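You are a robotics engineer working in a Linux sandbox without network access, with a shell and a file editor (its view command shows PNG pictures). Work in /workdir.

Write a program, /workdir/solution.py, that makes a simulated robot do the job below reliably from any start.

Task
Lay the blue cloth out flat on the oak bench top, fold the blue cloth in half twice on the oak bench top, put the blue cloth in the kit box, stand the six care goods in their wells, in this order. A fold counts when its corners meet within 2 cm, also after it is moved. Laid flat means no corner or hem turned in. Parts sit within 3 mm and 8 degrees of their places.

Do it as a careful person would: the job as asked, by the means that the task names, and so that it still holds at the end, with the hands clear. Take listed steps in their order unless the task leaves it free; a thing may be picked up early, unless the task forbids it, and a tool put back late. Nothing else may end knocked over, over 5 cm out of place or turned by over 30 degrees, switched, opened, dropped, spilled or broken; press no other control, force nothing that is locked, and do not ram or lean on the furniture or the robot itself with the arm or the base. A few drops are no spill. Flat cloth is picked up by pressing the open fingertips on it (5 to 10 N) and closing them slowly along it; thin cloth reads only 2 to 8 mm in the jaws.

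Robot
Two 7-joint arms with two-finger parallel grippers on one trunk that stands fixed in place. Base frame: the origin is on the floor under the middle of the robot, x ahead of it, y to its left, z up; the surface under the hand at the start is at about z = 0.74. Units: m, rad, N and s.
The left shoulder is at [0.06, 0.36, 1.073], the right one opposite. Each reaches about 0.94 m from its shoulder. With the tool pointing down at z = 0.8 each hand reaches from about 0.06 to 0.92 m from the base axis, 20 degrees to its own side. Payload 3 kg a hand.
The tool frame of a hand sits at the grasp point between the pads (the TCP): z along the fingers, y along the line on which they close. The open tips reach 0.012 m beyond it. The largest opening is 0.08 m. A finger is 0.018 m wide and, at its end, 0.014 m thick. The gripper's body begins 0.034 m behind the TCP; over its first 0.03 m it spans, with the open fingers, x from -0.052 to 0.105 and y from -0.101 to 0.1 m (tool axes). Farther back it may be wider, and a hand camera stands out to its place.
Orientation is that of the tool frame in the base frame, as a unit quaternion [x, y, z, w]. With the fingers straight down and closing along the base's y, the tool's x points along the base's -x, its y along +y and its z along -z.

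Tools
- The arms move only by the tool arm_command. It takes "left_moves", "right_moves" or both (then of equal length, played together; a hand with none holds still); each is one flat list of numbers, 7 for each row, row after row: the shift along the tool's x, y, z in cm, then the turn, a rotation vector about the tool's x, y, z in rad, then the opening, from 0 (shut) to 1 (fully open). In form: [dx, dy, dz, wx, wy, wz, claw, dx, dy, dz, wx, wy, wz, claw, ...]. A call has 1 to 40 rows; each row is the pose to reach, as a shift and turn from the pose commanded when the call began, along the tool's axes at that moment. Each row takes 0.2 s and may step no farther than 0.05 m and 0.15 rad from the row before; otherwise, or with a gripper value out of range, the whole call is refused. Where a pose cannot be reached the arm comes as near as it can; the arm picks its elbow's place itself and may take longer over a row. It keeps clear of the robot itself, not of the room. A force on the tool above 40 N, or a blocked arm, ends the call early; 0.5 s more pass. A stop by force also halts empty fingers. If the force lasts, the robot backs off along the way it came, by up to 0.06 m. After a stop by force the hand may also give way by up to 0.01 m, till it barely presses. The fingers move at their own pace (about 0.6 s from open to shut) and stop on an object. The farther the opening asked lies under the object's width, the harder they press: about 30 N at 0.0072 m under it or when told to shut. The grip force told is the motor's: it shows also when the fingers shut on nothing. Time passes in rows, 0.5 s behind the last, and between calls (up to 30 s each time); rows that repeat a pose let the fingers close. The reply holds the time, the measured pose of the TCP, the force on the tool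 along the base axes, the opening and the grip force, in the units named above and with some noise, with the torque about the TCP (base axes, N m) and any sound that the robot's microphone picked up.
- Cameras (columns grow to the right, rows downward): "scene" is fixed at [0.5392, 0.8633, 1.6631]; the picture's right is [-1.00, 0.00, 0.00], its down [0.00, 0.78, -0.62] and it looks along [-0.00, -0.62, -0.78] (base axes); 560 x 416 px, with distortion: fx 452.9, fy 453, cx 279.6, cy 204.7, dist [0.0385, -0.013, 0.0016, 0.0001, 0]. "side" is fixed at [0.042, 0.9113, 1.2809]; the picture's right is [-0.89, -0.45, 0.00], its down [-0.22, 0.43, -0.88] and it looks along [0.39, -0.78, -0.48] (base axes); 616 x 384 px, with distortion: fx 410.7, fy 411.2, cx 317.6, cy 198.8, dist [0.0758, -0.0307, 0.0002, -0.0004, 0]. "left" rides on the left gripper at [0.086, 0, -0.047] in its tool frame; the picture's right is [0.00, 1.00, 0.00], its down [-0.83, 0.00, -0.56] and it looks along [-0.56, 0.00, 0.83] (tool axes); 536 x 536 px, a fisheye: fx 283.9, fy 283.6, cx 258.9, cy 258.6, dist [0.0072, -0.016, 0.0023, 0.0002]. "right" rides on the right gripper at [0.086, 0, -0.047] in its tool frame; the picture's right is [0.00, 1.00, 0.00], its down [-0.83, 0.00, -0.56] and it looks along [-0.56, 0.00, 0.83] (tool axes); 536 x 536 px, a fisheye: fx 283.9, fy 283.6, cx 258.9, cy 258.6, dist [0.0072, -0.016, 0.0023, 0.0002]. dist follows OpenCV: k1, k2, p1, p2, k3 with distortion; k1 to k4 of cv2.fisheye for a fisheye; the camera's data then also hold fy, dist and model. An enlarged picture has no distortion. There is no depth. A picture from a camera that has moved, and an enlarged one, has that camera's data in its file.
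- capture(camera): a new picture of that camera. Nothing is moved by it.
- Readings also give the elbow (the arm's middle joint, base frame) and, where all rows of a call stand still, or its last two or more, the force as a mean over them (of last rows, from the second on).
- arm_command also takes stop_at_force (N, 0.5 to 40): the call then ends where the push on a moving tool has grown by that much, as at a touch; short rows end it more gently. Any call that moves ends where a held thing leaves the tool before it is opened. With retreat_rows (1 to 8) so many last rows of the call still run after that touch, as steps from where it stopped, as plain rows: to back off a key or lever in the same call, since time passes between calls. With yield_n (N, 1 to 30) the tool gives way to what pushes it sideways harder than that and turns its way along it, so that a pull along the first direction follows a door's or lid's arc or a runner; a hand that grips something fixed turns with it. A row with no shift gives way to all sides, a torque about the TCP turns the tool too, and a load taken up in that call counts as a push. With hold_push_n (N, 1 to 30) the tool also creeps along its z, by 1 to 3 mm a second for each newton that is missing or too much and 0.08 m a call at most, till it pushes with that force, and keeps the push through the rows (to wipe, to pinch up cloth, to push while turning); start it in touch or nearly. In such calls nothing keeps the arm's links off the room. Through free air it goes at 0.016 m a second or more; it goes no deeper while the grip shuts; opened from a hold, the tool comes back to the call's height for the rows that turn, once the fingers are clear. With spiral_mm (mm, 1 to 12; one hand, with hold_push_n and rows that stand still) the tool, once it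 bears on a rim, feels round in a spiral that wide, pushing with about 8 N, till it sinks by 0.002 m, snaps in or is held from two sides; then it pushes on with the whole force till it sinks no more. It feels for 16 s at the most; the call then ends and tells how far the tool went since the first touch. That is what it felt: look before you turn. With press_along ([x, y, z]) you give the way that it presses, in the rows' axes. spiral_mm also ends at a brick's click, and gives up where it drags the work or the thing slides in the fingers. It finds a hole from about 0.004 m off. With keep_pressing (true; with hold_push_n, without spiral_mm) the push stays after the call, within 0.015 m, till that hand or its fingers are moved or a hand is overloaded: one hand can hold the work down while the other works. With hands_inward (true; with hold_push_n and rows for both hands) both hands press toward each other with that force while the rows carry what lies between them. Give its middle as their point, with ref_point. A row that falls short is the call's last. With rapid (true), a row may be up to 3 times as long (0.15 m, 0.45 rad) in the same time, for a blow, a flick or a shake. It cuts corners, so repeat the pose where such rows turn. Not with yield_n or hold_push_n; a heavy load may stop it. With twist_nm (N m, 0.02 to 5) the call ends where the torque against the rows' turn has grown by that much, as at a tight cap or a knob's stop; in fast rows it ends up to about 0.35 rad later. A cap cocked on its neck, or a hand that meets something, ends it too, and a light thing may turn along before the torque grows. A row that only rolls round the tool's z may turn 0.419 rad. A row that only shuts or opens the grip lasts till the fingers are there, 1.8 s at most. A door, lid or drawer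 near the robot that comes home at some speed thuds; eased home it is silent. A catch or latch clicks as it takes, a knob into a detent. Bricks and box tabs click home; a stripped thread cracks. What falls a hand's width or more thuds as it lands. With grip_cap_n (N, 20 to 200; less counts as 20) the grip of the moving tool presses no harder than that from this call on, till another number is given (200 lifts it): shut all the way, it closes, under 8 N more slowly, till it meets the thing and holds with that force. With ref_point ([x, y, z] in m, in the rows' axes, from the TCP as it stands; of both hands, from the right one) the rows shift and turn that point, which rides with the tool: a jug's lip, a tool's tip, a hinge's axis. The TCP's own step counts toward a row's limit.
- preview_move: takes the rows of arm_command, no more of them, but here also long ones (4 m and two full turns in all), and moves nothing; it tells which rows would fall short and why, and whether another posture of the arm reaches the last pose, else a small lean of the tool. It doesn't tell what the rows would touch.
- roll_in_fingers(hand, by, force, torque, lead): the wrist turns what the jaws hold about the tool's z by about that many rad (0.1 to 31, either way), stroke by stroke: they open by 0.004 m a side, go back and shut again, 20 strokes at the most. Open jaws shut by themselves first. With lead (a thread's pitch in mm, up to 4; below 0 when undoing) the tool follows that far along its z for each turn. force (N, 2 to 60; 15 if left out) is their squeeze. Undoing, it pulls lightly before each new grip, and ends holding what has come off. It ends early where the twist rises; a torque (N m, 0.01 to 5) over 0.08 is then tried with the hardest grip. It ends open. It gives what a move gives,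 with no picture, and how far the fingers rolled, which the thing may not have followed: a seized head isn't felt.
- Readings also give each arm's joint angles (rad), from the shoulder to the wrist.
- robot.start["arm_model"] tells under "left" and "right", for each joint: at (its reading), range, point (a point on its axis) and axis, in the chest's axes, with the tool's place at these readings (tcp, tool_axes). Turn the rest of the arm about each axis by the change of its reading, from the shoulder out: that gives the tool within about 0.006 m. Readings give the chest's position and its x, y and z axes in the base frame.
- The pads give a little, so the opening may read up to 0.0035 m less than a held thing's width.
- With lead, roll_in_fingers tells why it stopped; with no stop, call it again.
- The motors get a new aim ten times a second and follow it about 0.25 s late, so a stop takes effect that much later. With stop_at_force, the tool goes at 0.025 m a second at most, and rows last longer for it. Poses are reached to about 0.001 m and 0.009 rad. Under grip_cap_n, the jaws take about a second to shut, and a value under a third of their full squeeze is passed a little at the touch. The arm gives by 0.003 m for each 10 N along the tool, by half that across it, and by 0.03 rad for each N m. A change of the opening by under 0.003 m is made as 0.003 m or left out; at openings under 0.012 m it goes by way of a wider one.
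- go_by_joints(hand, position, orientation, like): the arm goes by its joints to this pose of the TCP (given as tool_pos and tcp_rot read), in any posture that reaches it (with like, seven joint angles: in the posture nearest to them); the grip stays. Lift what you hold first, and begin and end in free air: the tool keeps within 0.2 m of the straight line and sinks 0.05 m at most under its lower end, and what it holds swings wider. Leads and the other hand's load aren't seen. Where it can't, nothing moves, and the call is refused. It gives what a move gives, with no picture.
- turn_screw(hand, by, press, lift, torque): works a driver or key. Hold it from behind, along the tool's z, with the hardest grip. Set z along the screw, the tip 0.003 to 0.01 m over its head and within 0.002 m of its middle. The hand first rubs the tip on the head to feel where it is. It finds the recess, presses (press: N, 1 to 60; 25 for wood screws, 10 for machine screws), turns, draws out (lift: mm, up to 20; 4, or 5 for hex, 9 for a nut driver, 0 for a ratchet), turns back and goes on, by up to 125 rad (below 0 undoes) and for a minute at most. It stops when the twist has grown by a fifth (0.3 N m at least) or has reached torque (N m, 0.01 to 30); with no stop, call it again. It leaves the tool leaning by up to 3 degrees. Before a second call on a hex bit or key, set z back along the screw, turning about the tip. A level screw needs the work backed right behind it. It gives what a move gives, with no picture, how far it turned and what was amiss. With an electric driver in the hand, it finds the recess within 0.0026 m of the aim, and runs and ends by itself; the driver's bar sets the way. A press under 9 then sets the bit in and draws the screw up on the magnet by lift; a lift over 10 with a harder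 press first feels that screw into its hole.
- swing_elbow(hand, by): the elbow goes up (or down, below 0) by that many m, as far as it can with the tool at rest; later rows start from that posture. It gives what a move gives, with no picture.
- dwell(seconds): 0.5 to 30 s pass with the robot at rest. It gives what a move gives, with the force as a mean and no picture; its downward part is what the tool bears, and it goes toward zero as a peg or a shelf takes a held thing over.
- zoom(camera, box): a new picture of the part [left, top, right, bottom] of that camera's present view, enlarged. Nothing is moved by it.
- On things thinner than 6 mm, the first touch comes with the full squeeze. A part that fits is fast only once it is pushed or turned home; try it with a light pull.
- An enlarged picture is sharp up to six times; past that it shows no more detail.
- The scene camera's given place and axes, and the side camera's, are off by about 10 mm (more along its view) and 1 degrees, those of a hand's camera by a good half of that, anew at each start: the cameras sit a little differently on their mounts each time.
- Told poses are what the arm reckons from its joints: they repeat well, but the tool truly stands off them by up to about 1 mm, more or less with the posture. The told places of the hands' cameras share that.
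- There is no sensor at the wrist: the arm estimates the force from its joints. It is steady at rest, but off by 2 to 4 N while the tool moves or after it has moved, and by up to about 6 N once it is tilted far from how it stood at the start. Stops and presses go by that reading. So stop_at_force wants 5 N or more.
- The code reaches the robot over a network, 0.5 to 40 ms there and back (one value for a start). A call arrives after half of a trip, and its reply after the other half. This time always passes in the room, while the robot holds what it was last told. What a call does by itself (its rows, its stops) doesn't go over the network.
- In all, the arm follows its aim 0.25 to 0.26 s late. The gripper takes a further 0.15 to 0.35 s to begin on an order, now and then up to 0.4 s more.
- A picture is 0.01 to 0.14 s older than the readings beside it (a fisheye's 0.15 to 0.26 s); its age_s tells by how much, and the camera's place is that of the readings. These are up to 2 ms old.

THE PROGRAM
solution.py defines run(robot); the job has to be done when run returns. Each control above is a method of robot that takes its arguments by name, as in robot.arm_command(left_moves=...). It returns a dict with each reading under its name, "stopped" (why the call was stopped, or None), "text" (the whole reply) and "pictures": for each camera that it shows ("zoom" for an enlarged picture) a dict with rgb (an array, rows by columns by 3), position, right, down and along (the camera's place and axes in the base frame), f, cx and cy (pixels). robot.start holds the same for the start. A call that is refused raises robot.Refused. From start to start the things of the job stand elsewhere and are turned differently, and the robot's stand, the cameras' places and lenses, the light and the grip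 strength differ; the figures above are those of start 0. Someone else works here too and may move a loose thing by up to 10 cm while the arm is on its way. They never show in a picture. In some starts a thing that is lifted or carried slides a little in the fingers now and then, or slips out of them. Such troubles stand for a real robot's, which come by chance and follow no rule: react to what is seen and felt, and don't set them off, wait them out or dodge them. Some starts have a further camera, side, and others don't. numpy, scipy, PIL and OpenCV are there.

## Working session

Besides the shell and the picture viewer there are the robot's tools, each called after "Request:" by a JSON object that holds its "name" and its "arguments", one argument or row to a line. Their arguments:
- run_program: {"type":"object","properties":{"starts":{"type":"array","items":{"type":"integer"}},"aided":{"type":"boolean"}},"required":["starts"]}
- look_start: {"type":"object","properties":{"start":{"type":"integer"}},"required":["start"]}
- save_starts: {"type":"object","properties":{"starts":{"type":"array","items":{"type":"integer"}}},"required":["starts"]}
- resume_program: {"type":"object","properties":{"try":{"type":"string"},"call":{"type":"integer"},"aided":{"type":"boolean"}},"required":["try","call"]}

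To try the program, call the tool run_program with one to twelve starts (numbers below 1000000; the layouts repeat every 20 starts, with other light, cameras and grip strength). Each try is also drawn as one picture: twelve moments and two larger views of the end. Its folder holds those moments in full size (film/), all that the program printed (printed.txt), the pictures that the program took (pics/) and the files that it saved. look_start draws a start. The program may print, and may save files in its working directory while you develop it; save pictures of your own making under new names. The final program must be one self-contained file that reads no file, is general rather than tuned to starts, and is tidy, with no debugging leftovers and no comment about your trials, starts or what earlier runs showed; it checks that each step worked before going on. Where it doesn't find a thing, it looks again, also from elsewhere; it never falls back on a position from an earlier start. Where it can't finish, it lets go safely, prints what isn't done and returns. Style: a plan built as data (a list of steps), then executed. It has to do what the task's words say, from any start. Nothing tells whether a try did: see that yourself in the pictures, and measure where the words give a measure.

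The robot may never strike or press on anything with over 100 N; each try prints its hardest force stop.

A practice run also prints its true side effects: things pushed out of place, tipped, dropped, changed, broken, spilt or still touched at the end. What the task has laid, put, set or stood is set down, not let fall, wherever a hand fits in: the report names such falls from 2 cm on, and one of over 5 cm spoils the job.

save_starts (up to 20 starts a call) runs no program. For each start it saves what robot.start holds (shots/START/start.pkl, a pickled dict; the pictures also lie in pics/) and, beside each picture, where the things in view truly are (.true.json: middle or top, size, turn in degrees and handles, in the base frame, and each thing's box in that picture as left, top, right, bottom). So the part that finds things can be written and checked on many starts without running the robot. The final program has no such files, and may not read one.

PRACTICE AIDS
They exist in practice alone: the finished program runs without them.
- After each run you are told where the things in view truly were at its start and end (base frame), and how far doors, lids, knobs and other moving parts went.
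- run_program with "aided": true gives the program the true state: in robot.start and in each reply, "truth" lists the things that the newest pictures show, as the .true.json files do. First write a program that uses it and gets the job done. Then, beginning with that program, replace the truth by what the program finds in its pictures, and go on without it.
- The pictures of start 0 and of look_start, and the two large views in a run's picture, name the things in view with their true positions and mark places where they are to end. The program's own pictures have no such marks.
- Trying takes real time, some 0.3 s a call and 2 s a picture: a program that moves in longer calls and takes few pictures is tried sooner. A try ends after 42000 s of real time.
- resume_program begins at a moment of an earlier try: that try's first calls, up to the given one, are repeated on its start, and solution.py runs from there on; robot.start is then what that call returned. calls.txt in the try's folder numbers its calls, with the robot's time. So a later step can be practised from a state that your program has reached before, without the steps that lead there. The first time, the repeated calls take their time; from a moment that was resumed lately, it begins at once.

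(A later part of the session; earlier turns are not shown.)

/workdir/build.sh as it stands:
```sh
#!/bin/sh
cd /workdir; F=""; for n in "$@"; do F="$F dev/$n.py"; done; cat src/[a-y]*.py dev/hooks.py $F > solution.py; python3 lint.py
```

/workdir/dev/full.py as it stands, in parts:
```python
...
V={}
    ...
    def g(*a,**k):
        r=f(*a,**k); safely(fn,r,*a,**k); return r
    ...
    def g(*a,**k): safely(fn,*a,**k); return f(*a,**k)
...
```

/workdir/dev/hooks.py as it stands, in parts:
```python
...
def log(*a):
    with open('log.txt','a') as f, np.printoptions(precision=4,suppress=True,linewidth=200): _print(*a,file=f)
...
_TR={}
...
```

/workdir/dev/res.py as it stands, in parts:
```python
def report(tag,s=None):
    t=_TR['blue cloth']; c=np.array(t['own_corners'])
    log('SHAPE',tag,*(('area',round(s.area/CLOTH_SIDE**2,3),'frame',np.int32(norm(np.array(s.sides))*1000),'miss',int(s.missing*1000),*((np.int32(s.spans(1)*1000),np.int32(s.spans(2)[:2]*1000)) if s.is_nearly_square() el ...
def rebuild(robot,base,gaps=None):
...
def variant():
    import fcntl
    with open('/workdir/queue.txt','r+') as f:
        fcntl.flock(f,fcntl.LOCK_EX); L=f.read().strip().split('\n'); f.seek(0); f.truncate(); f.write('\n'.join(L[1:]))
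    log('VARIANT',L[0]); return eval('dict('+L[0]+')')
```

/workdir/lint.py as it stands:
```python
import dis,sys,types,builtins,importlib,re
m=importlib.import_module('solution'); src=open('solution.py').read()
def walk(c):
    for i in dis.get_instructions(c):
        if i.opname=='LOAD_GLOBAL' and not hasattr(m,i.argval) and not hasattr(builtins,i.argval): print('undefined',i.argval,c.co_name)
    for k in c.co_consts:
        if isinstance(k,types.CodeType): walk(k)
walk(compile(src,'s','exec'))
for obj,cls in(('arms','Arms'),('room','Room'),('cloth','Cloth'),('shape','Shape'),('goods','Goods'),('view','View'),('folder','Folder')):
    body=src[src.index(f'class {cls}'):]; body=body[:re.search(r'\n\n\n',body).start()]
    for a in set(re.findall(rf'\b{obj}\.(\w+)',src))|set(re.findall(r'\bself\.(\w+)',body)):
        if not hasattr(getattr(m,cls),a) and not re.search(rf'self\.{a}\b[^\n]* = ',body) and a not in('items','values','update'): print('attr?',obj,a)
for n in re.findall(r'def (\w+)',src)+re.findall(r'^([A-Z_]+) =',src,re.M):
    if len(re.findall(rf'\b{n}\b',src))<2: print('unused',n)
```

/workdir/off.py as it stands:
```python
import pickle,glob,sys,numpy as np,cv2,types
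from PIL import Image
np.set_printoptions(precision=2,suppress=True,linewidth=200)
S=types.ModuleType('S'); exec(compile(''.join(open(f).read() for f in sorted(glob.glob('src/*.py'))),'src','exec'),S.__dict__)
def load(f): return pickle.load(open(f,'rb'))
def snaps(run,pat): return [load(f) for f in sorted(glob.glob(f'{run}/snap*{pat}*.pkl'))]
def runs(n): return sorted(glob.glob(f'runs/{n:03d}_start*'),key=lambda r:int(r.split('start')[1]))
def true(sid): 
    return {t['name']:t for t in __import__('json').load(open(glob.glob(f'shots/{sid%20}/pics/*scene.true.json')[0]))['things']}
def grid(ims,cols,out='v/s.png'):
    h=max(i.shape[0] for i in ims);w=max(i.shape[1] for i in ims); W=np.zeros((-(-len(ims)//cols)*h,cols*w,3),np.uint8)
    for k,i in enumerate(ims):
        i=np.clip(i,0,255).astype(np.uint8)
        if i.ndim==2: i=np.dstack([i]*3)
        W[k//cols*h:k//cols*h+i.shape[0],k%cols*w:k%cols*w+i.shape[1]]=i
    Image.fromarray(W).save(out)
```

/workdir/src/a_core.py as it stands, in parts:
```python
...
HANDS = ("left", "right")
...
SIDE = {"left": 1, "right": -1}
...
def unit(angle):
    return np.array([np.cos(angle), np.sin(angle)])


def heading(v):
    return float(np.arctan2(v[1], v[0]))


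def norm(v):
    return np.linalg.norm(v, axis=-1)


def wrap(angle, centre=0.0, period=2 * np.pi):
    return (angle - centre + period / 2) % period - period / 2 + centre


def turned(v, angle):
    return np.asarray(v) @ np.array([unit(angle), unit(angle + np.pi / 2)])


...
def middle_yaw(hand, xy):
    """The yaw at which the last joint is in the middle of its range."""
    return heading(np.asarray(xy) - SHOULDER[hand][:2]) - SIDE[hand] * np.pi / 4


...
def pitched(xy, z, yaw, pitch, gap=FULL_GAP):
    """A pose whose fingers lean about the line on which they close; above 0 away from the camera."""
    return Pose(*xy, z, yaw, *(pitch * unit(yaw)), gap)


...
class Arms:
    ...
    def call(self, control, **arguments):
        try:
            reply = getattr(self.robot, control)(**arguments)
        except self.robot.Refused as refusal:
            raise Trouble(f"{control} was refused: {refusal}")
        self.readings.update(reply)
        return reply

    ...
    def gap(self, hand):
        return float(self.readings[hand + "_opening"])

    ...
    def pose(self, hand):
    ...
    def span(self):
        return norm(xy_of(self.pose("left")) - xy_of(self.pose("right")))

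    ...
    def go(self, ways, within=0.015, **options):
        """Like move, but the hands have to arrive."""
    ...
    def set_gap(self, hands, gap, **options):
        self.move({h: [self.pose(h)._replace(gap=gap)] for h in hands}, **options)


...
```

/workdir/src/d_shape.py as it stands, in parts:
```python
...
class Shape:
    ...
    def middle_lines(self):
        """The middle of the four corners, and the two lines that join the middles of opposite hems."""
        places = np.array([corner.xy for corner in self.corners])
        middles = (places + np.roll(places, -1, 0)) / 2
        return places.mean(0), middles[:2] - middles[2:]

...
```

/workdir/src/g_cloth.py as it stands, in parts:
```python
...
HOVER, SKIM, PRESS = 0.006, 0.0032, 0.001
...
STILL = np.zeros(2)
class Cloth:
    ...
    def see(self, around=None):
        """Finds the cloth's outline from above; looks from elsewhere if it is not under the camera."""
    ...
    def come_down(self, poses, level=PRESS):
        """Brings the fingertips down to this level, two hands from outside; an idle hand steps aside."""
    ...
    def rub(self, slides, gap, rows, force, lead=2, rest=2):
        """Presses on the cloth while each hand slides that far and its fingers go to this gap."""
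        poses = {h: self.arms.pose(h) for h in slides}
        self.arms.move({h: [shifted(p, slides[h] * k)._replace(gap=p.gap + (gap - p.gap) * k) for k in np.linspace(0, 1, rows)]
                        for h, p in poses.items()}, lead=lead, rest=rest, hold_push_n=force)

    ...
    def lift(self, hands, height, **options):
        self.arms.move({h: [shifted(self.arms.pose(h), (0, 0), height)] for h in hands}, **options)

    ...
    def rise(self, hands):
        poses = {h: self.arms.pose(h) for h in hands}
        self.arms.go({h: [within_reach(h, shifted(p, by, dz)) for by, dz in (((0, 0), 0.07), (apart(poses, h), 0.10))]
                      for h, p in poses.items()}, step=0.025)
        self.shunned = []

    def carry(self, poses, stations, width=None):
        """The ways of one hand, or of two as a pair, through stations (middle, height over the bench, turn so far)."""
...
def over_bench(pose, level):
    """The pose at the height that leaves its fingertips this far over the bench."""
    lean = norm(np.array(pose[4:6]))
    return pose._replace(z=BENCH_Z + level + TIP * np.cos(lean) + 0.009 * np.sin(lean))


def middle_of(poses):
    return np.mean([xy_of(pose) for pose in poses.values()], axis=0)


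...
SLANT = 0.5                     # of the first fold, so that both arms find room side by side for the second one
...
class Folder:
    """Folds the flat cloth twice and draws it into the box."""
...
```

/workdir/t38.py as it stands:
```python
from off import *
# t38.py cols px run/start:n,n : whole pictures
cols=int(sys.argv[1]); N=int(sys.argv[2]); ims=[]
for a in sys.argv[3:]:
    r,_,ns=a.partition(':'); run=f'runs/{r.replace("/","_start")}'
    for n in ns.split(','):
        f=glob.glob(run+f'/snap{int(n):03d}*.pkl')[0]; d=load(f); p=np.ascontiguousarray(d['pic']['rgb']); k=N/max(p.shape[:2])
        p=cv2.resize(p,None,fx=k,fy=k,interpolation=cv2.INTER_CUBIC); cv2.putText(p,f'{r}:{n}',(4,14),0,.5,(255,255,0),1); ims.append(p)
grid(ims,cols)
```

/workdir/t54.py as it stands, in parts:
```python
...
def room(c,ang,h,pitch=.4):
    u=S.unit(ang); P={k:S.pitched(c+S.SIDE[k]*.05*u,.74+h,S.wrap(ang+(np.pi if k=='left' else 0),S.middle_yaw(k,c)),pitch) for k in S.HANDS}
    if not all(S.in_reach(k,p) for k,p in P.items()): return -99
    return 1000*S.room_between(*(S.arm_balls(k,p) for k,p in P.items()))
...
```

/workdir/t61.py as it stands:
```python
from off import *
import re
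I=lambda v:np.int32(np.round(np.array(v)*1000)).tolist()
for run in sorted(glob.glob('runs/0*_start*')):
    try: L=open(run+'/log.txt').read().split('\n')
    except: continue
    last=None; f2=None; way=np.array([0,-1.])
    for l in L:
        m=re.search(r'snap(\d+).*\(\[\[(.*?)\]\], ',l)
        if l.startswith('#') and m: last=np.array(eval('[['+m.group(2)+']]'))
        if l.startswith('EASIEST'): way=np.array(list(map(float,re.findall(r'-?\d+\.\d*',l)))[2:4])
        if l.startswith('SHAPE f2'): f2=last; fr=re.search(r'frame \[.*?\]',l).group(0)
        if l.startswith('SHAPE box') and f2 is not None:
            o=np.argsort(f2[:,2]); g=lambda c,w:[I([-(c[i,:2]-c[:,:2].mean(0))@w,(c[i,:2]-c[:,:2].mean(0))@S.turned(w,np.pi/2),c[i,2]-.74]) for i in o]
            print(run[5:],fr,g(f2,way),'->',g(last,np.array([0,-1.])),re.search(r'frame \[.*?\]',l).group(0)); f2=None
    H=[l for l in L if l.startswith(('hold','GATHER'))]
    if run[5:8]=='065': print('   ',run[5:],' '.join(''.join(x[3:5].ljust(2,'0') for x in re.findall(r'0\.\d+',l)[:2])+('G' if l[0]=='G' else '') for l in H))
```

```bash
cd /workdir && sed -i "s/glob.glob('runs\/0\*_start\*')/glob.glob('runs\/0[2-9]*_start*')/; s/,re.search(r'frame \\\\\[.\*?\\\\\]',l).group(0)); f2=None/,l[10:45]); f2=None/" t61.py; python3 t61.py 2>&1 | cut -c1-260; cat dev/cyc.py dev/k.py | cut -c1-240
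```

```text
020_start2 frame [146 150] [[6, 1, 1], [8, -9, 1], [6, 4, 1], [-20, 6, 2]] -> [[3, 0, 6], [6, -8, 6], [2, 2, 6], [-11, 4, 5]] | open 0.25 top 0.763 [ 8 20 13  2 
021_start2 frame [154 159] [[-4, 10, 1], [-9, 3, 1], [-1, 7, 2], [14, -20, 4]] -> [[1, 9, 9], [-2, 3, 6], [-1, 9, 9], [1, -21, 28]] | open 0.26 top 0.769 [35 32  6  2 
022_start2 frame [146 155] [[11, -4, 1], [11, -10, 1], [-21, 10, 1], [-1, 4, 1]] -> [[7, -6, 32], [7, -12, 32], [-10, 9, 9], [-4, 9, 10]] | open 0.26 top 0.772 [ 6 35  6 28 
023_start2 frame [145 154] [[2, 10, 1], [6, -9, 1], [-9, -11, 1], [0, 10, 1]] -> [[5, 5, 19], [5, -12, 22], [-5, -2, 8], [-6, 9, 12]] | open 0.27 top 0.764 [17 19 11 13 
029_start2 frame [146 148] [[3, -4, 1], [-11, 5, 1], [4, -1, 2], [4, 1, 2]] -> [[2, -3, 5], [-6, 2, 5], [2, 0, 6], [2, 0, 7]] | open 0.26 top 0.76 [3 9 8 1 8 3] 
030_start2 frame [147 148] [[4, 0, 1], [2, -4, 1], [-13, 5, 1], [6, 1, 2]] -> [[2, 0, 6], [2, -4, 5], [-5, 3, 5], [3, 0, 7]] | open 0.26 top 0.759 [4 9 8 1 7 4]
031_start2 frame [148 149] [[7, 1, 1], [7, -13, 1], [-18, 8, 2], [5, 4, 2]] -> [[5, 1, 5], [8, -13, 6], [-11, 7, 6], [-1, 4, 7]] | open 0.27 top 0.764 [14 27 10  7 
037_start20 frame [144 145] [[-9, 4, 1], [4, -1, 2], [0, -1, 3], [4, 0, 8]] -> [[-1, 1, 5], [6, -2, 11], [-5, 2, 6], [1, -1, 14]] area 0.25 frame [146 147] miss 10 |
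037_start22 frame [148 150] [[-7, 6, 2], [2, -1, 5], [2, 0, 6], [2, -4, 7]] -> [[-7, 6, 6], [2, -2, 8], [3, 0, 9], [4, -4, 11]] area 0.268 frame [149 151] miss 6 |
037_start23 frame [153 157] [[1, 16, 2], [-2, -31, 4], [1, 14, 9], [-1, 3, 22]] -> [[-1, 20, 5], [14, -23, 4], [-6, 7, 10], [-7, -4, 22]] area 0.266 frame [152 163] miss 23 
037_start24 frame [150 159] [[-19, 3, 1], [-10, -7, 1], [13, 4, 1], [16, 2, 2]] -> [[-15, 0, 5], [-7, -9, 5], [4, 5, 5], [17, 3, 8]] area 0.288 frame [153 166] miss 20 
037_start25 frame [146 152] [[6, -7, 1], [2, -2, 3], [4, -1, 3], [-13, 9, 4]] -> [[6, -9, 6], [0, -3, 9], [3, -2, 9], [-7, 13, 8]] area 0.268 frame [147 159] miss 14 
037_start27 frame [149 158] [[-14, 16, 4], [3, -4, 9], [8, -4, 12], [5, -8, 14]] -> [[-8, 12, 5], [5, -6, 15], [8, -5, 17], [-6, -2, 19]] area 0.272 frame [151 161] miss 17 
037_start33 frame [158 158] [[-13, 18, 1], [6, -12, 3], [-3, 9, 4], [11, -16, 5]] -> [[-12, 20, 5], [9, -14, 8], [-9, 12, 10], [11, -18, 11]] area 0.299 frame [163 166] miss 22 
037_start36 frame [149 152] [[2, -2, 2], [5, -8, 3], [-10, 10, 3], [5, -2, 8]] -> [[0, -1, 7], [4, -6, 8], [-9, 11, 8], [4, -2, 11]] area 0.26 frame [147 159] miss 16 |
037_start37 frame [156 164] [[-16, 16, 1], [-5, 4, 4], [21, -25, 5], [-2, 6, 9]] -> [[-11, 15, 5], [-4, 6, 8], [18, -27, 21], [-5, 8, 13]] area 0.287 frame [158 173] miss 27 
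039_start49 frame [144 146] [[6, 6, 1], [-3, -4, 1], [-3, -2, 6], [-1, -1, 18]] -> [[1, 7, 5], [0, -3, 5], [-1, -4, 9], [-1, -1, 21]] area 0.264 frame [149 150] miss 7 |
039_start53 frame [150 151] [[6, -2, 1], [4, -5, 1], [-12, 2, 1], [2, 6, 2]] -> [[8, -5, 6], [7, -6, 5], [-8, 1, 5], [-8, 11, 5]] area 0.279 frame [153 161] miss 16 
039_start54 frame [147 150] [[2, -2, 1], [-9, 9, 1], [2, -2, 2], [4, -4, 8]] -> [[0, 0, 6], [-5, 6, 6], [0, 0, 7], [4, -4, 12]] area 0.268 frame [150 150] miss 6 |
039_start56 frame [144 159] [[0, 13, 1], [13, -13, 1], [-11, 3, 4], [-3, -2, 6]] -> [[-3, 9, 5], [17, -3, 5], [-12, -3, 8], [-1, -2, 10]] area 0.275 frame [145 163] miss 12 
039_start58 frame [149 164] [[-31, 3, 1], [30, -3, 4], [-24, 4, 6], [25, -3, 6]] -> [[-16, -12, 5], [23, 12, 8], [-17, -10, 10], [9, 9, 13]] area 0.278 frame [161 162] miss 24 
061_start85 frame [148 148] [[-14, -10, 1], [4, 3, 3], [6, 3, 6], [5, 5, 7]] -> [[0, -2, 5], [-1, -1, 7], [0, 1, 10], [0, 0, 11]] area 0.267 frame [150 151] miss 6 |
061_start86 frame [145 149] [[-6, 2, 1], [3, -3, 2], [4, 0, 3], [0, 2, 4]] -> [[-4, 0, 5], [2, -3, 7], [3, 1, 8], [0, 1, 9]] area 0.267 frame [149 150] miss 5 |
061_start88 frame [146 148] [[6, -6, 1], [-1, -2, 1], [6, 6, 5], [-11, 1, 6]] -> [[5, -6, 6], [5, -5, 5], [3, 5, 10], [-12, 7, 10]] area 0.267 frame [147 157] miss 7 |
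064_start54 frame [148 148] [[-5, 5, 1], [1, -1, 2], [2, -2, 3], [2, -2, 9]] -> [[-3, 4, 6], [0, 1, 6], [1, 0, 7], [4, -4, 12]] area 0.271 frame [150 151] miss 5 |
    065_start100 02 0302 0202 0200 0202 0202 0201 0202 0201 0208 0102 0202 0202 0202 0302 0302G 0302
065_start101 frame [147 147] [[3, -3, 1], [3, 0, 2], [-10, 3, 2], [4, 0, 5]] -> [[1, -1, 6], [1, -1, 7], [-4, 2, 6], [2, -1, 11]] area 0.265 frame [148 150] miss 6 |
    065_start101 0203 0202 0101 0101 0202 0202G 0202 04
    065_start102 0102 0201 0101 0101 0202 0202G 0202 0202 0202 0202 0202 0102 0102 0102 0101 0101 0202 0202G 0202 0202
    065_start103 03 0702 0202 0202 0201 0102 0201 0201 0201 0203 0203G 0203 0202 0302 0202 0202
    065_start105 0201 0000 0201 0201 0201 0102 0201 0101 0102 0203 01 0202 0102 0102 0201
    065_start108 0102 0201 0202 0201 0102 0102 0202 0202G 0202 0201 0202 0202 0200 0201 0202
    065_start111 0202 0102 0102 0201 0102 0201 0102 0102 0102 0101 0101 0101 0203 0203G 0203 0201
    065_start112 02 0201 0202 0002 0102 0202 0202 0202 0202 0202 0201 0202 0202
    065_start113 0300 02 0202 1002 0201 0102 0102 0302 0302G 0302 0202 0202 0207 0102 0102 0202 0200 0202
    065_start116 0101 0201 0201 0002 0202 01 0902 0002 0102 0202 0202 0202 0102 0102 0202 0802
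    065_start117 06 0202 0202 0201 0202 0202 0202 0202 0202G 0202 0103 0202 0202 0200 0200 0201 0202 0202 0202
065_start119 frame [147 150] [[4, -5, 2], [7, -1, 3], [-10, 6, 3], [-1, 0, 15]] -> [[10, -8, 7], [15, -8, 8], [-4, 4, 8], [-20, 11, 20]] area 0.272 frame [153 164] miss 18 
    065_start119 0102 0201 0101 0101 0303 0303G 0303 0302 0102 0402 0203 0201 0201 0102 0102 0303 0303G 0302 02
def corners(): return np.array(_TR['blue cloth']['own_corners'])
def I(v): return np.int32(np.round(np.array(v)*1000)).tolist()
TRIALS=[dict(rows=4),dict(rows=13),dict(rows=4,force=30),dict(rows=7,off=-.035),dict(rows=7,force=10),dict(rows=7,off=.035)]
FINALS=[dict(rows=13),dict(rows=7,off=.035),dict(rows=4),dict(rows=7,off=-.03)]
_E=[0]
def fold_second(self):
    C,a,L=self.cloth,self.arms,'left'; e=_E[0]+V['k']; _E[0]+=1
    centre,lines=C.shape.middle_lines(); ridge=wrap(heading(min(lines,key=norm)),0,np.pi); u,t=unit(ridge),unit(ridge+np.pi/2)
    c0=corners(); o=np.argsort(c0[:,:2]@t); (Lb,Ub),(Lt,Ut)=[sorted(x,key=lambda i:c0[i,2]) for x in(o[:2],o[2:])]; o=[Ub,Lb,Lt,Ut]; sg=np.array([-1,-1,1,1])
    log('G start idx',*o,'len',I(sg*((c0[o,:2]-centre)@t)),'lat',I((c0[o,:2]-centre)@u),'z',I(c0[o,2]-.74),'top',_TR['blue cloth']['top_z'])
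    def stage(tag):
        TAG[0]='g-'+tag; a.look(L); d=corners()[o]-c0[o]
        log('G',tag,'in',I(-sg*(d[:,:2]@t)),'lat',I(d[:,:2]@u),'z',I(corners()[o,2]-.74),'top',_TR['blue cloth']['top_z'],'gap',a.gap(L),'tq',a.readings['left_ft_torque'],'F',a.force(L))
    def push(g,first):
        poses=C.pinch_one(L,centre+g.get('off',0)*u,ridge,FULL_GAP); p=poses[L]; F=g.get('force',20); log('G variant',g,np.array(p))
        if first: C.come_down(poses); stage('a')
        else: a.go({L:[shifted(a.pose(L),(0,0),.02),shifted(p,(0,0),.02),p]},step=.012)
        a.move({L:[p]},rest=5,hold_push_n=F)
        a.move({L:[p._replace(z=a.pose(L).z,gap=x) for x in np.linspace(p.gap,.028,g['rows'])]},lead=2,rest=4,hold_push_n=F); stage('b'); return poses,p,F
    def close(poses): C.lift(poses,.016,step=.006,rest=1); stage('up'); a.set_gap(poses,0.); stage('c')
    def undo(poses,p,F):
        a.move({L:[p._replace(z=a.pose(L).z,gap=x) for x in np.linspace(a.pose(L).gap,p.gap,4)]},lead=2,rest=4,hold_push_n=F); C.lift(poses,.008,step=.001); stage('undone')
    for n in range(2):
        poses,p,F=push(TRIALS[(2*e+n)%6],n==0)
        if n and V['k']%3==0:
            close(poses); a.set_gap(poses,.026); a.go({L:[p._replace(gap=.026)]},step=.006); a.move({L:[p._replace(gap=.026)]},rest=5,hold_push_n=F)
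        undo(poses,p,F)
    g=FINALS[e%4]; poses,p,F=push(g,False); close(poses); C.check_hold(poses)
    way=TO_THE_RIGHT; end=np.array([self.room.bay[0]+g.get('off',0),max(self.room.bay[1]+BAY_SIDE/2+.08,0.)]); start=end-way*.29; turn=-ridge
    def rel(tag,hung):
        c=corners()[o]; d=c-c[1]; log('G',tag,'len',I(-d[:,2] if hung else d[:,1]),'lat',I(d[:,0]),'y',I(c[:,1]-a.pose(L).y),'z',I(c[:,2]-.74),'GAP',int(1000*norm(c[:,None]-c).max()))
    a.go(C.carry(poses,[(xy_of(p),.17,0),(start,.17,turn)]),step=.025,rest=2); TAG[0]='g-hang'; a.look(L); rel('hang',True)
    a.go(C.carry(poses,[(start,.16,turn),(end-.13*way,.105,turn),(end-.015*way,.03,turn),(end,.021,turn)]),step=.025)
    a.set_gap(poses,.02); C.rise(poses); TAG[0]='see-f2'; s=C.see(end-.06*way); _K[0]-=1; rel('laid',False); report('f2',s)
    tip=max(s.frame,key=lambda xy:xy.sum())
    with suppress(Trouble):
        TAG[0]='g-top'; a.look_from(L,{'right':C.aside('right'),L:view_pose(L,tip,0.,.14,.3)})
        TAG[0]='g-side'; yaw=wrap(-2.36,middle_yaw(L,tip)); a.look_from(L,{L:pitched(tip-.01*unit(yaw),.785,yaw,.1)})
    raise Trouble('again')
Folder.fold_second=fold_second
def run(robot):
    V.update(variant()); a=Arms(robot); plan=make_plan(a); plan=traced(plan[:10]); plan=[s._replace(tries=30) if i>6 else s for i,s in enumerate(plan)]
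    try: log('UNDONE',execute(plan))
    except Late: log('LATE')
    a.travel({h:parked(h) for h in HANDS}); a.call('capture',camera='scene'); report('end')
V={}
def corners(): return np.array(_TR['blue cloth']['own_corners'])
def tell(tag):
    c=corners(); t=_TR['blue cloth']; log('RES',tag,'open',t['lies_open'],np.int32([1000*norm(c[i]-c[j]) for i,j in((0,1),(1,2),(2,3),(3,0),(0,2),(1,3))]),np.int32(1000*(c-[0,0,.74])).tolist())
def closeup(a,k,tag,size=50):
    TAG[0]=tag; r=a.call('capture',camera='scene'); p=r['pictures']['scene']; tell(tag)
    for cam in('scene','side'):
        p=a.robot.start['pictures'].get(cam) if cam=='side' and 'pictures' in a.robot.start else p
        if cam=='side':
            try: p=a.call('capture',camera='side')['pictures']['side']
            except Trouble: continue
        d=(corners()[k]-p['position']); u=p['cx']+p['f']*(d@p['right'])/(d@p['along']); v=p['cy']+p['f']*(d@p['down'])/(d@p['along'])
        with suppress(Trouble): a.call('zoom',camera=cam,box=[int(u-size),int(v-size),int(u+size),int(v+size)])
def near_look(a,C,h,k,tag):
    c=corners(); out=unit(heading(c[k,:2]-c[:,:2].mean(0))); yaw=wrap(heading(-out),middle_yaw(h,c[k,:2])); o='right' if h=='left' else 'left'
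    for y in(yaw,yaw+np.pi):
        p=Pose(*c[k,:2],.80,wrap(y,middle_yaw(h,c[k,:2])))
        if in_reach(h,p): a.travel({h:p,o:C.aside(o)},rest=1); TAG[0]=tag; a.look(h); return
def run(robot):
    V.update(variant()); a,room,C=rebuild(robot,'053_start62'); Sp=Spreader(C); TAG[0]='see'; s=C.see(room.work); tell('begin')
    c=corners(); vs=[min(s.vertices,key=lambda v:norm(v.xy-c[k,:2])) for k in(2,1)]
    poses=C.pinch_pair([(v.xy+[-.034,-SIDE[h]*.016],np.pi/2,PINCH_GAP) for h,v in zip(HANDS,vs)])[1]; across=xy_of(poses['left'])-xy_of(poses['right'])
    give={h:SIDE[h]*PINCH_GAP/2*abs(cross(unit(p.yaw),across))/norm(across) for h,p in poses.items()}
    C.pinch(poses,{h:-give[h]*across/norm(across) for h in HANDS}); m=middle_of(poses); turn=0; start=np.array([.72,.1]); way=np.array([-1.,0])
    a.go(C.carry(poses,[(m+(start-m)*k**2,.1+.24*k**.5,0) for k in np.linspace(.1,1,5)],a.span()),within=.04,rest=3); w=a.span()
    start=np.array([.76,.1]); end=room.work+way*.09
    a.go(C.carry(poses,[(start+(end-start)*k,h,0) for k,h in((0,.29),(.35,.235),(.92,.035),(1,.03))],w),step=.035); a.set_gap(HANDS,PINCH_GAP); C.rise(HANDS)
    TAG[0]='see'; s=C.see(room.work); tell('over')
    for up in(.0012,.0003,-.0005):
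        c=corners(); out=unit(heading(c[3,:2]-c[1,:2])); edge=((s.points-c[3,:2])@out).max(); log('RES edge',edge)
        if edge<.008: break
        poses=C.pinch_pair([(c[3,:2]-.025*out,heading(out),0.),(c[3,:2]-.22*out,heading(out),0.)],SWINGS)[1]; C.come_down(poses)
        a.move({h:[poses[h]] for h in HANDS},rest=5,hold_push_n=8)
        p=poses['left']._replace(z=a.pose('left').z+up)
        a.move({'right':[a.pose('right')]},rest=3,hold_push_n=12,keep_pressing=True)
        a.move({'left':[p,shifted(p,out*(.025+2*edge+.01))]},step=.008)
        C.rise(poses); TAG[0]='see'; s=C.see(room.work); tell('slid')
    near_look(a,C,'left',3,'near')
```

```bash
cd /workdir && cat dev/fold.py | cut -c1-220; for r in 02 03 04 05; do grep -h VARIANT runs/${r}*_start*/log.txt /dev/null 2>/dev/null | sort | uniq -c | sort -rn | head -40 | awk '{$1="";$2="";printf "%s;",$0}'; echo; done | cut -c1-1500
```

```text
def fold(self,centre,across,pair_end,facing,end,gap,force=7,sweep=.13,low=.105,wipe=True):
    arms=self.arms; turn=wrap(pair_end-heading(across)); width=norm(across); way=unit(facing)
    found=self.pinch_pair([(centre+SIDE[h]*across/2,heading(across),gap) for h in HANDS])
    if not found: raise Trouble('no pair')
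    poses=found[1]; log('FOLD',[np.array(p) for p in poses.values()],turn)
    self.pinch(poses,force=force)
    top=BENCH_Z+.165; start=end-way*(sweep+.12)
    arms.go(self.carry(poses,[(centre,top,0,width)]+[(centre+(start-centre)*k,top,turn*k,width) for k in(.33,.67,1)]),step=.025,rest=2)
    self.check_hold(HANDS)
    arms.look('left'); c=np.array(_TR['blue cloth']['own_corners']); log('hang',np.int32(np.c_[turned(c[:,:2]-start,-facing),c[:,2]-top]*1000).tolist())
    arms.go(self.carry(poses,[(start,BENCH_Z+.15,turn,width),(end-.12*way,BENCH_Z+low,turn,width),(end-.015*way,TOUCH_Z+.012,turn,width),(end,TOUCH_Z+.003,turn,width)]),step=.025)
    if wipe: self.slip_off(HANDS,way)
    else:
        arms.set_gap(HANDS,.02); arms.go({h:[within_reach(h,shifted(arms.pose(h),SIDE[h]*.03*unit(pair_end),.08))] for h in HANDS},step=.02)
    self.spine=(end,facing)
def midline(s):
    c=np.array([v.xy for v in s.corners]); m=(c+np.roll(c,-1,0))/2
    across=max((m[0]-m[2],m[1]-m[3]),key=lambda d:abs(d[1])); return c.mean(0),across*np.sign(across[1])*(1-.044/norm(across))
def drag(self,lift=.055,back=.012,ahead=.04,tip=.003):
    arms,room=self.arms,self.room; R='right'; xy,facing=self.spine; way=unit(facing); gap=back+ahead
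    pose=min((p for c,p in self.pinch_poses(R,xy+way*(ahead-back)/2,facing+np.pi/2,gap)),key=lambda p:abs(pitch_of(p))+.01*abs(p.yaw))
    pose=pose._replace(z=BENCH_Z+TIP+tip); self.come_down({R:pose})
    arms.go({R:[shifted(pose,(xy-xy_of(pose))*k)._replace(gap=gap*(1-k)) for k in np.linspace(0,1,7)]},rest=3); log('regrip',arms.gap(R)); arms.look(R)
    self.check_hold([R]); pose=arms.pose(R); into=unit(room.box_heading()); turn=wrap(room.box_heading()-facing)
    at=lambda d,z,k=1:Pose(*(room.bay+into*d),z,pose.yaw+turn*k,0,0,0.)
    z=BENCH_Z+TIP+lift
    arms.go({R:[shifted(pose,way*.03,.015),at(-.17,z),at(-.06,z)]},step=.02); arms.look(R); arms.call('capture',camera='scene')
    arms.go({R:[at(-.01,z),at(.04,BENCH_Z+TIP+.016),at(.052,BENCH_Z+TIP+.011)]},step=.02)
    arms.set_gap([R],.018); arms.go({R:[shifted(arms.pose(R),(0,0),.1)]},step=.02)
def strip_line(s,toward):
    c=np.array([v.xy for v in s.corners]); m=(c+np.roll(c,-1,0))/2
    across=min((m[0]-m[2],m[1]-m[3]),key=norm); return c.mean(0),across*np.sign(across@toward)
def fold_one(self,centre,across,facing,end,gap,force=7,sweep=.16,low=.095,stroke=0,roll=0):
    arms=self.arms; R='right'; way=unit(facing); turn=wrap(facing+np.pi/2-heading(across),0,np.pi)
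    pose=self.pinch_poses(R,centre,heading(across),gap)[0][1]; log('FOLD1',np.array(pose),turn)
    self.pinch({R:pose},force=force); top=BENCH_Z+.165; start=end-way*(sweep+.12)
    at=lambda xy,z,k=1:within_reach(R,Pose(*xy,z,pose.yaw+turn*k,0,0,0.))
    arms.go({R:[at(centre,top,0),at(start,top)]},step=.025,rest=2)
    arms.look(R); c=np.array(_TR['blue cloth']['own_corners']); log('hang',np.int32(np.c_[turned(c[:,:2]-start,-facing),c[:,2]-top]*1000).tolist())
    lean=lambda p,k:p._replace(lean_x=p.lean_x-way[0]*k,lean_y=p.lean_y-way[1]*k)
    if roll:
        h=BENCH_Z+.103*np.sin(roll)-.034*np.cos(roll)+.012
        arms.go({R:[at(start,BENCH_Z+.15),lean(at(end-.12*way,BENCH_Z+low),roll),lean(at(end-.02*way,h),roll),lean(at(end,h),roll)]},step=.025)
        arms.set_gap([R],.016); arms.go({R:[shifted(arms.pose(R),way*.02,.005),shifted(arms.pose(R),way*.05,.05)]},step=.015); self.spine=(end,facing); return
    arms.go({R:[at(start,BENCH_Z+.15),at(end-.12*way,BENCH_Z+low),at(end-.015*way,TOUCH_Z+.012),at(end,TOUCH_Z+.003)]},step=.025)
    arms.set_gap([R],.02)
    if stroke:
        arms.move({R:[shifted(arms.pose(R),way*stroke)]},step=.003,lead=7,hold_push_n=4)
    arms.go({R:[shifted(arms.pose(R),(0,0),.08)]},step=.02); self.spine=(end,facing)
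def drag2(self,s,deep=.022,gap=.034,force=6,lift=.055,last=.062):
    arms,room=self.arms,self.room; R='right'; into=unit(room.box_heading())
    c=np.array([v.xy for v in s.corners]); a,b=c[np.argsort(-c@into)[:2]]; way=unit(wrap(heading(a-b)+np.pi/2,heading(into),np.pi))
    edge=s.points[np.abs(cross(s.points-(a+b)/2,way))<.01]; edge=edge[np.argmax(edge@way)]; line=(a+b)/2+way*((edge-(a+b)/2)@way-deep)
    pose=self.pinch_poses(R,line+way*gap/2,heading(way)+np.pi/2,gap)[0][1]
    self.pinch({R:pose._replace(z=pose.z+.004)},{R:-way*gap/2},force); arms.look(R)
    pose=arms.pose(R); turn=wrap(heading(into)-heading(way))
    at=lambda d,z,k=1:Pose(*(room.bay+into*d),z,pose.yaw+turn*k,0,0,0.)
    z=BENCH_Z+TIP+lift
    arms.go({R:[shifted(pose,way*.03,.005),at(-.17,z),at(-.06,z),at(-.02,z),at(.045,BENCH_Z+TIP+.016),at(last,BENCH_Z+TIP+.011)]},step=.02)
    arms.set_gap([R],.024); arms.go({R:[shifted(arms.pose(R),(0,0),.1)]},step=.02)
def gather(self,poses,force=9,narrow=.028,up=.016):
    arms=self.arms; self.come_down(poses)
    arms.move({h:[p] for h,p in poses.items()},rest=5,hold_push_n=force)
    arms.move({h:[p._replace(z=arms.pose(h).z,gap=g) for g in np.linspace(p.gap,narrow,4)] for h,p in poses.items()},lead=2,rest=5,hold_push_n=force)
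    arms.move({h:[shifted(arms.pose(h),(0,0),up)] for h in poses},step=.006,rest=1)
    arms.set_gap(poses,0.); log('gathered',{h:arms.gap(h) for h in poses})
def fold_g(self,centre,across,facing,end,gap=.08,sweep=.16,low=.105,rel=.02,zend=.003,**g):
    arms=self.arms; R='right'; way=unit(facing); turn=wrap(facing+np.pi/2-heading(across),0,np.pi)
    pose=self.pinch_poses(R,centre,heading(across),gap)[0][1]; log('FOLD1',np.array(pose),turn)
    gather(self,{R:pose},**g); top=BENCH_Z+.17; start=end-way*(sweep+.13)
    at=lambda xy,z,k=1:within_reach(R,Pose(*xy,z,pose.yaw+turn*k,0,0,0.))
    arms.go({R:[at(centre,top,0),at(start,top)]},step=.025,rest=2)
    arms.look(R); c=np.array(_TR['blue cloth']['own_corners']); log('hang',arms.gap(R),np.int32(np.c_[turned(c[:,:2]-start,-facing),c[:,2]-top]*1000).tolist())
    arms.go({R:[at(start,BENCH_Z+.16),at(end-.13*way,BENCH_Z+low),at(end-.015*way,TOUCH_Z+.012),at(end,TOUCH_Z+zend)]},step=.025)
    arms.set_gap([R],rel)
    arms.go({R:[shifted(arms.pose(R),(0,0),.08)]},step=.02); self.spine=(end,facing)
  one=1,gap=.08,force=18,off=.012,d=dict(deep=.02,gap=.034);  one=1,gap=.072,force=28,f=dict(stroke=.008);  one=1,gap=.072,force=28,f=dict(roll=.7);  one=1,gap=.058,force=28;  off=0,gaps=(.03,.02,.012,0.);  off=0,g0=.08,gaps=(.028,),up=.016;  off=.045,gaps=(.014,.007,0.);  off=.045,gaps=(.014,.005);  f=dict();
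  pair=1,force=20;  pair=1,force=9;  pair=0,force=20;  topple=2;  topple=1;  f=dict(up=.012);  f=dict(gap=.07,narrow=.024,up=.013);  base='011_start13',ops=[('stamp',.05,.016,6)];  base='011_start13',ops=[('iron',.05,.06,4),('iron',.045,.06,8)];  base='011_start0',ops=[('lay',dict(shake=.14))];  base='011_start0',ops=[('lay',dict(flip=1)),('stamp',.06,.016,6)];  base='011_start0',ops=[('drag',.02,.025,3),('iron',.07,.06,4)];
  roll=0.7;  reps=2;  off=0.03;  iron=12;  deep=0.066,gap=0.058;  deep=0.05,gap=0.058,lean=0.05;  deep=0.042,gap=0.05,lean=0.03,off=0.04;  deep=0.042,gap=0.05,lean=0.03,narrow=0.018,up=0.008;  deep=0.026;
  a=1;  turns=3;  turns=1;  topple=3;  topple=2;  quick=1;
```

```bash
cd /workdir && grep -n "snap24\|SHAPE f1" runs/065_start102/log.txt | cut -c1-120 | head -3; grep -B1 -A2 "snap24" runs/065_start102/log.txt | grep -o '^#[0-9]*\|real=[0-9]* clk=[0-9.]*' | tr '\n' ' '; n=$(grep "snap24" runs/065_start102/log.txt | grep -o '^#[0-9]*' | cut -c2-); sed -n "$((n-2)),$((n+3))p" runs/065_start102/calls.txt | cut -c1-120; for s in 101 108 100 113 119; do grep -B3 -m1 "SHAPE f1" runs/065_start$s/log.txt | grep -o '^#[0-9]*\|real=[0-9]*' | tr '\n' ' '; echo $s; done
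```

```text
131:#100 snap24 right see_fold-cloth-half ([[0.472, 0.202, 0.741], [0.609, -0.05, 0.741], [0.604, -0.04, 0.743], [0.473,
132:SHAPE f1 area 0.496 frame [144 289] miss 6 | open 0.5 top 0.753 [286  11 278   4 275 289] [[-68, 123], [70, -130], [
344:SHAPE f1 area 0.504 frame [145 293] miss 7 | open 0.5 top 0.754 [276  11 285   8 282 280] [[69, -120], [-63, 123], [
#99 real=1861 clk=195.1 #100 98 191.8 s arm_command
99 195.1 s arm_command
100 195.2 s capture
101 199.5 s arm_command
102 201.1 s arm_command
103 206.6 s arm_command
#121 real=2262 #122 #123 real=2270 101
#210 real=3242 #211 real=3249 #212 108
#335 real=5968 #336 real=5976 #337 100
#137 real=2567 #138 real=2572 #139 113
#94 real=2068 #95 real=2077 #96 119
```

```bash
cd /workdir && cat > dev/x.py <<'EOF'
def corners(): return np.array(_TR['blue cloth']['own_corners'])
def I(v): return np.int32(np.round(np.array(v)*1000)).tolist()
PRO=dict(A=[(.26,.16),(.13,.105),None,(.015,.03),(0,.021)],
 B=[(.26,.14),(.22,.118),(.11,.105),None,(.015,.03),(0,.021)],
 C=[(.26,.14),(.17,.09),(.08,.085),None,(.012,.03),(0,.021)])
def run(robot):
    V.update(variant()); g=V.get; a,room,C=rebuild(robot,g('base','065_start102')); F=Folder(C); room.look_at_box=lambda:None
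    TAG[0]='see'; s=C.see(room.work-[.05,0]); centre,lines=s.middle_lines(); ridge=wrap(heading(min(lines,key=norm)),SLANT,np.pi); u=unit(ridge); t=unit(ridge+np.pi/2)
    c0=corners(); o=np.argsort(c0[:,:2]@t); (Lb,Ub),(Lt,Ut)=[sorted(x,key=lambda i:c0[i,2]) for x in(o[:2],o[2:])]; o=[Ub,Lb,Lt,Ut]
    def tell(tag,ref,back,cam='scene'):
        if cam: TAG[0]=tag; a.call('capture',camera=cam)
        c=corners()[o]; log('RES',tag.ljust(7),'back',I((c[:,:2]-ref)@back),'lat',I((c[:,:2]-ref)@turned(back,-np.pi/2)),'z',I(c[:,2]-.74),'gap',int(1000*norm(c[:,None]-c).max()),'top',_TR['blue cloth']['top_z'],[a.gap(h) for h in HANDS])
    mid=lambda:middle_of({h:a.pose(h) for h in HANDS})
    tell('oblong',centre,t,None)
    poses={h:over_bench(pitched(centre+g('shift',0)*t+.05*SIDE[h]*u,0,wrap(yaw,middle_yaw(h,centre)),.4,g('gap',.08)),HOVER) for h,yaw in zip(HANDS,(ridge+np.pi,ridge))}
    way=unit(-np.pi/2+g('bend',.3)); end=np.array(g('end',(.5,-.09)))
    C.come_down(poses); C.rub(dict.fromkeys(poses,STILL),g('narrow',.028),7,g('force',20),lead=6,rest=4); tell('rubbed',centre,t,'left')
    C.lift(poses,g('up',.016),step=.006,rest=1); tell('lifted',centre,t,'left'); a.set_gap(poses,0.); tell('shut',centre,t,'left')
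    poses={h:a.pose(h) for h in HANDS}; w=a.span()+.002; turn=wrap(heading(way)+np.pi/2-ridge); start=end-.26*way
    for k,name in enumerate(g('pro','ABC')):
        a.go(C.carry(poses,[(mid()-.07*way*(k>0),.17,turn*(k>0)),(start,.17,turn)],w),step=.025 if k==0 else .04,rest=2); tell('hang',start,-way,'left'); part=[]
        for st in PRO[name]+[None]:
            if st: part.append((end-st[0]*way,st[1],turn))
            else: a.go(C.carry(poses,part,w),step=.025); part=[]; tell(name,mid(),-way,'left')
    a.set_gap(poses,.02); tell('open',end,-way); C.rise(poses); TAG[0]='see'; s=C.see(end-.06*way); report('f2',s); tell('f2',end,-way,None)
EOF
./build.sh res full x; echo "pro='ABC'" > queue.txt
```

```text
attr? room min
attr? goods get
unused start_id
unused thing
```

Request:
{"name": "resume_program", "arguments": {
  "try": "065_start102",
  "call": 100,
  "aided": true
}}

```text
start 102: the program ran to its end; ended at 243 s after 33 calls; force stops 0; side effects: none; picture: runs/066_start102/film.png
truly, at the start (base frame, m): blue cloth middle [0.53, 0.279, 0.759], its own corners [[0.459, 0.334, 0.76], [0.521, 0.277, 0.74], [0.5, 0.222, 0.742], [0.576, 0.364, 0.741]], 26% lying open; oak bench top top [0.59, -0.09, 0.74], turned -90.0 degrees; kit box top [0.5, -0.268, 0.744], turned -90.0 degrees; teal wash bottle middle [0.283, -0.321, 0.775], turned 44.0 degrees; yellow wax stick middle [0.377, -0.058, 0.768], turned -34.0 degrees; pink polish jar middle [0.299, -0.205, 0.761], turned 108.0 degrees; red dusting brush middle [0.355, -0.404, 0.768], turned 11.0 degrees; green silk reel middle [0.36, -0.578, 0.763], turned 87.0 degrees; purple pearl vial middle [0.33, -0.513, 0.765], turned -81.0 degrees; purple seed bead jar middle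 [0.875, 0.23, 0.782], turned -81.0 degrees; navy kit box middle [0.5, -0.32, 0.753], turned -90.0 degrees; green seed bead jar middle [0.885, 0.32, 0.782], turned -90.0 degrees; orange seed bead jar middle [0.87, 0.41, 0.782], turned -99.0 degrees
truly, at the end (base frame, m): blue cloth middle [0.493, -0.048, 0.744], its own corners [[0.534, 0.041, 0.744], [0.53, 0.04, 0.741], [0.551, 0.018, 0.742], [0.536, 0.039, 0.746]], 27% lying open; oak bench top top [0.59, -0.09, 0.74], turned -90.0 degrees; kit box top [0.5, -0.268, 0.744], turned -90.0 degrees; teal wash bottle middle [0.283, -0.321, 0.775], turned 44.0 degrees; yellow wax stick middle [0.511, -0.538, 0.768], turned -99.0 degrees; pink polish jar middle [0.299, -0.205, 0.761], turned 108.0 degrees; red dusting brush middle [0.355, -0.404, 0.768], turned 11.0 degrees; green silk reel middle [0.36, -0.578, 0.763], turned 87.0 degrees; purple pearl vial middle [0.33, -0.513, 0.765], turned -81.0 degrees; orange seed bead jar middle [0.87, 0.41, 0.782], turned -99.0 degrees; green seed bead jar middle [0.885, 0.32, 0.782], turned -90.0 degrees
```

```bash
cd /workdir; grep -h 'RES\|SHAPE' runs/066_start102/log.txt | cut -c1-200; grep -o 'real=[0-9]*' runs/066_start102/log.txt | tail -1
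```

```text
SHAPE 0 area 0.499 frame [144 290] miss 7 | open 0.5 top 0.753 [286  11 278   4 275 289] [[-68, 123], [70, -130], [64, -120], [-66, 126]]
RES oblong  back [-136, -147, 140, 143] lat [68, 67, 71, 73] z [3, 1, 1, 2] gap 289 top 0.753 [0.0799, 0.0799]
RES rubbed  back [-112, -123, 108, 111] lat [67, 67, 77, 79] z [3, 1, 1, 2] gap 234 top 0.772 [0.0283, 0.0269]
RES lifted  back [-112, -122, 111, 115] lat [67, 67, 72, 74] z [3, 1, 1, 3] gap 237 top 0.771 [0.0276, 0.0264]
RES shut    back [-96, -115, 111, 114] lat [76, 73, 71, 72] z [3, 1, 1, 3] gap 228 top 0.775 [0.0029, 0.0029]
RES hang    back [-6, -4, 4, 22] lat [74, 68, 66, 65] z [57, 34, 36, 41] gap 33 top 0.924 [0.0029, 0.0029]
RES A       back [14, 50, 56, 59] lat [75, 66, 69, 71] z [1, 1, 1, 1] gap 44 top 0.859 [0.0029, 0.0029]
RES A       back [85, 113, 113, 113] lat [82, 69, 71, 73] z [2, 1, 3, 6] gap 31 top 0.775 [0.0029, 0.0029]
RES hang    back [-11, -6, 3, 19] lat [77, 69, 69, 67] z [56, 34, 37, 40] gap 34 top 0.923 [0.0029, 0.0029]
RES B       back [23, 53, 55, 56] lat [80, 72, 73, 74] z [1, 1, 1, 2] gap 33 top 0.858 [0.0029, 0.0029]
RES B       back [88, 114, 115, 114] lat [78, 67, 68, 69] z [2, 1, 3, 6] gap 27 top 0.775 [0.0029, 0.0029]
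RES hang    back [-3, 1, 9, 24] lat [76, 68, 68, 66] z [56, 35, 38, 41] gap 32 top 0.924 [0.0029, 0.0029]
RES C       back [43, 78, 78, 79] lat [80, 67, 73, 74] z [1, 1, 2, 4] gap 36 top 0.838 [0.0029, 0.0029]
RES C       back [87, 115, 114, 113] lat [80, 67, 71, 72] z [2, 1, 4, 6] gap 30 top 0.774 [0.0029, 0.0029]
RES open    back [88, 115, 115, 115] lat [81, 67, 71, 72] z [2, 1, 4, 6] gap 30 top 0.776 [0.0199, 0.0197]
SHAPE 1 area 0.269 frame [150 152] miss 9 | open 0.27 top 0.758 [ 5 30 26  3 28  7] [[-4, 6], [-8, 5], [13, -17], [-2, 4]]
SHAPE f2 area 0.269 frame [150 152] miss 9 | open 0.27 top 0.758 [ 5 30 26  3 28  7] [[-4, 6], [-8, 5], [13, -17], [-2, 4]]
RES f2      back [88, 115, 115, 113] lat [81, 67, 71, 73] z [2, 1, 4, 6] gap 30 top 0.758 [0.0799, 0.0799]
real=1535
```

```bash
cd /workdir; ls runs/066_start102/*.pkl | xargs -n1 basename | tr '\n' ' '; python3 t38.py 3 500 066/102:2,3,4,5,6,7
```

```text
snap001_see_right.pkl snap002_rubbed_left.pkl snap003_lifted_left.pkl snap004_shut_left.pkl snap005_hang_left.pkl snap006_A_left.pkl snap007_A_left.pkl snap008_hang_left.pkl snap009_B_left.pkl snap010_B_left.pkl snap011_hang_left.pkl snap012_C_left.pkl snap013_C_left.pkl snap014_open_scene.pkl snap015_see_right.pkl 
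```

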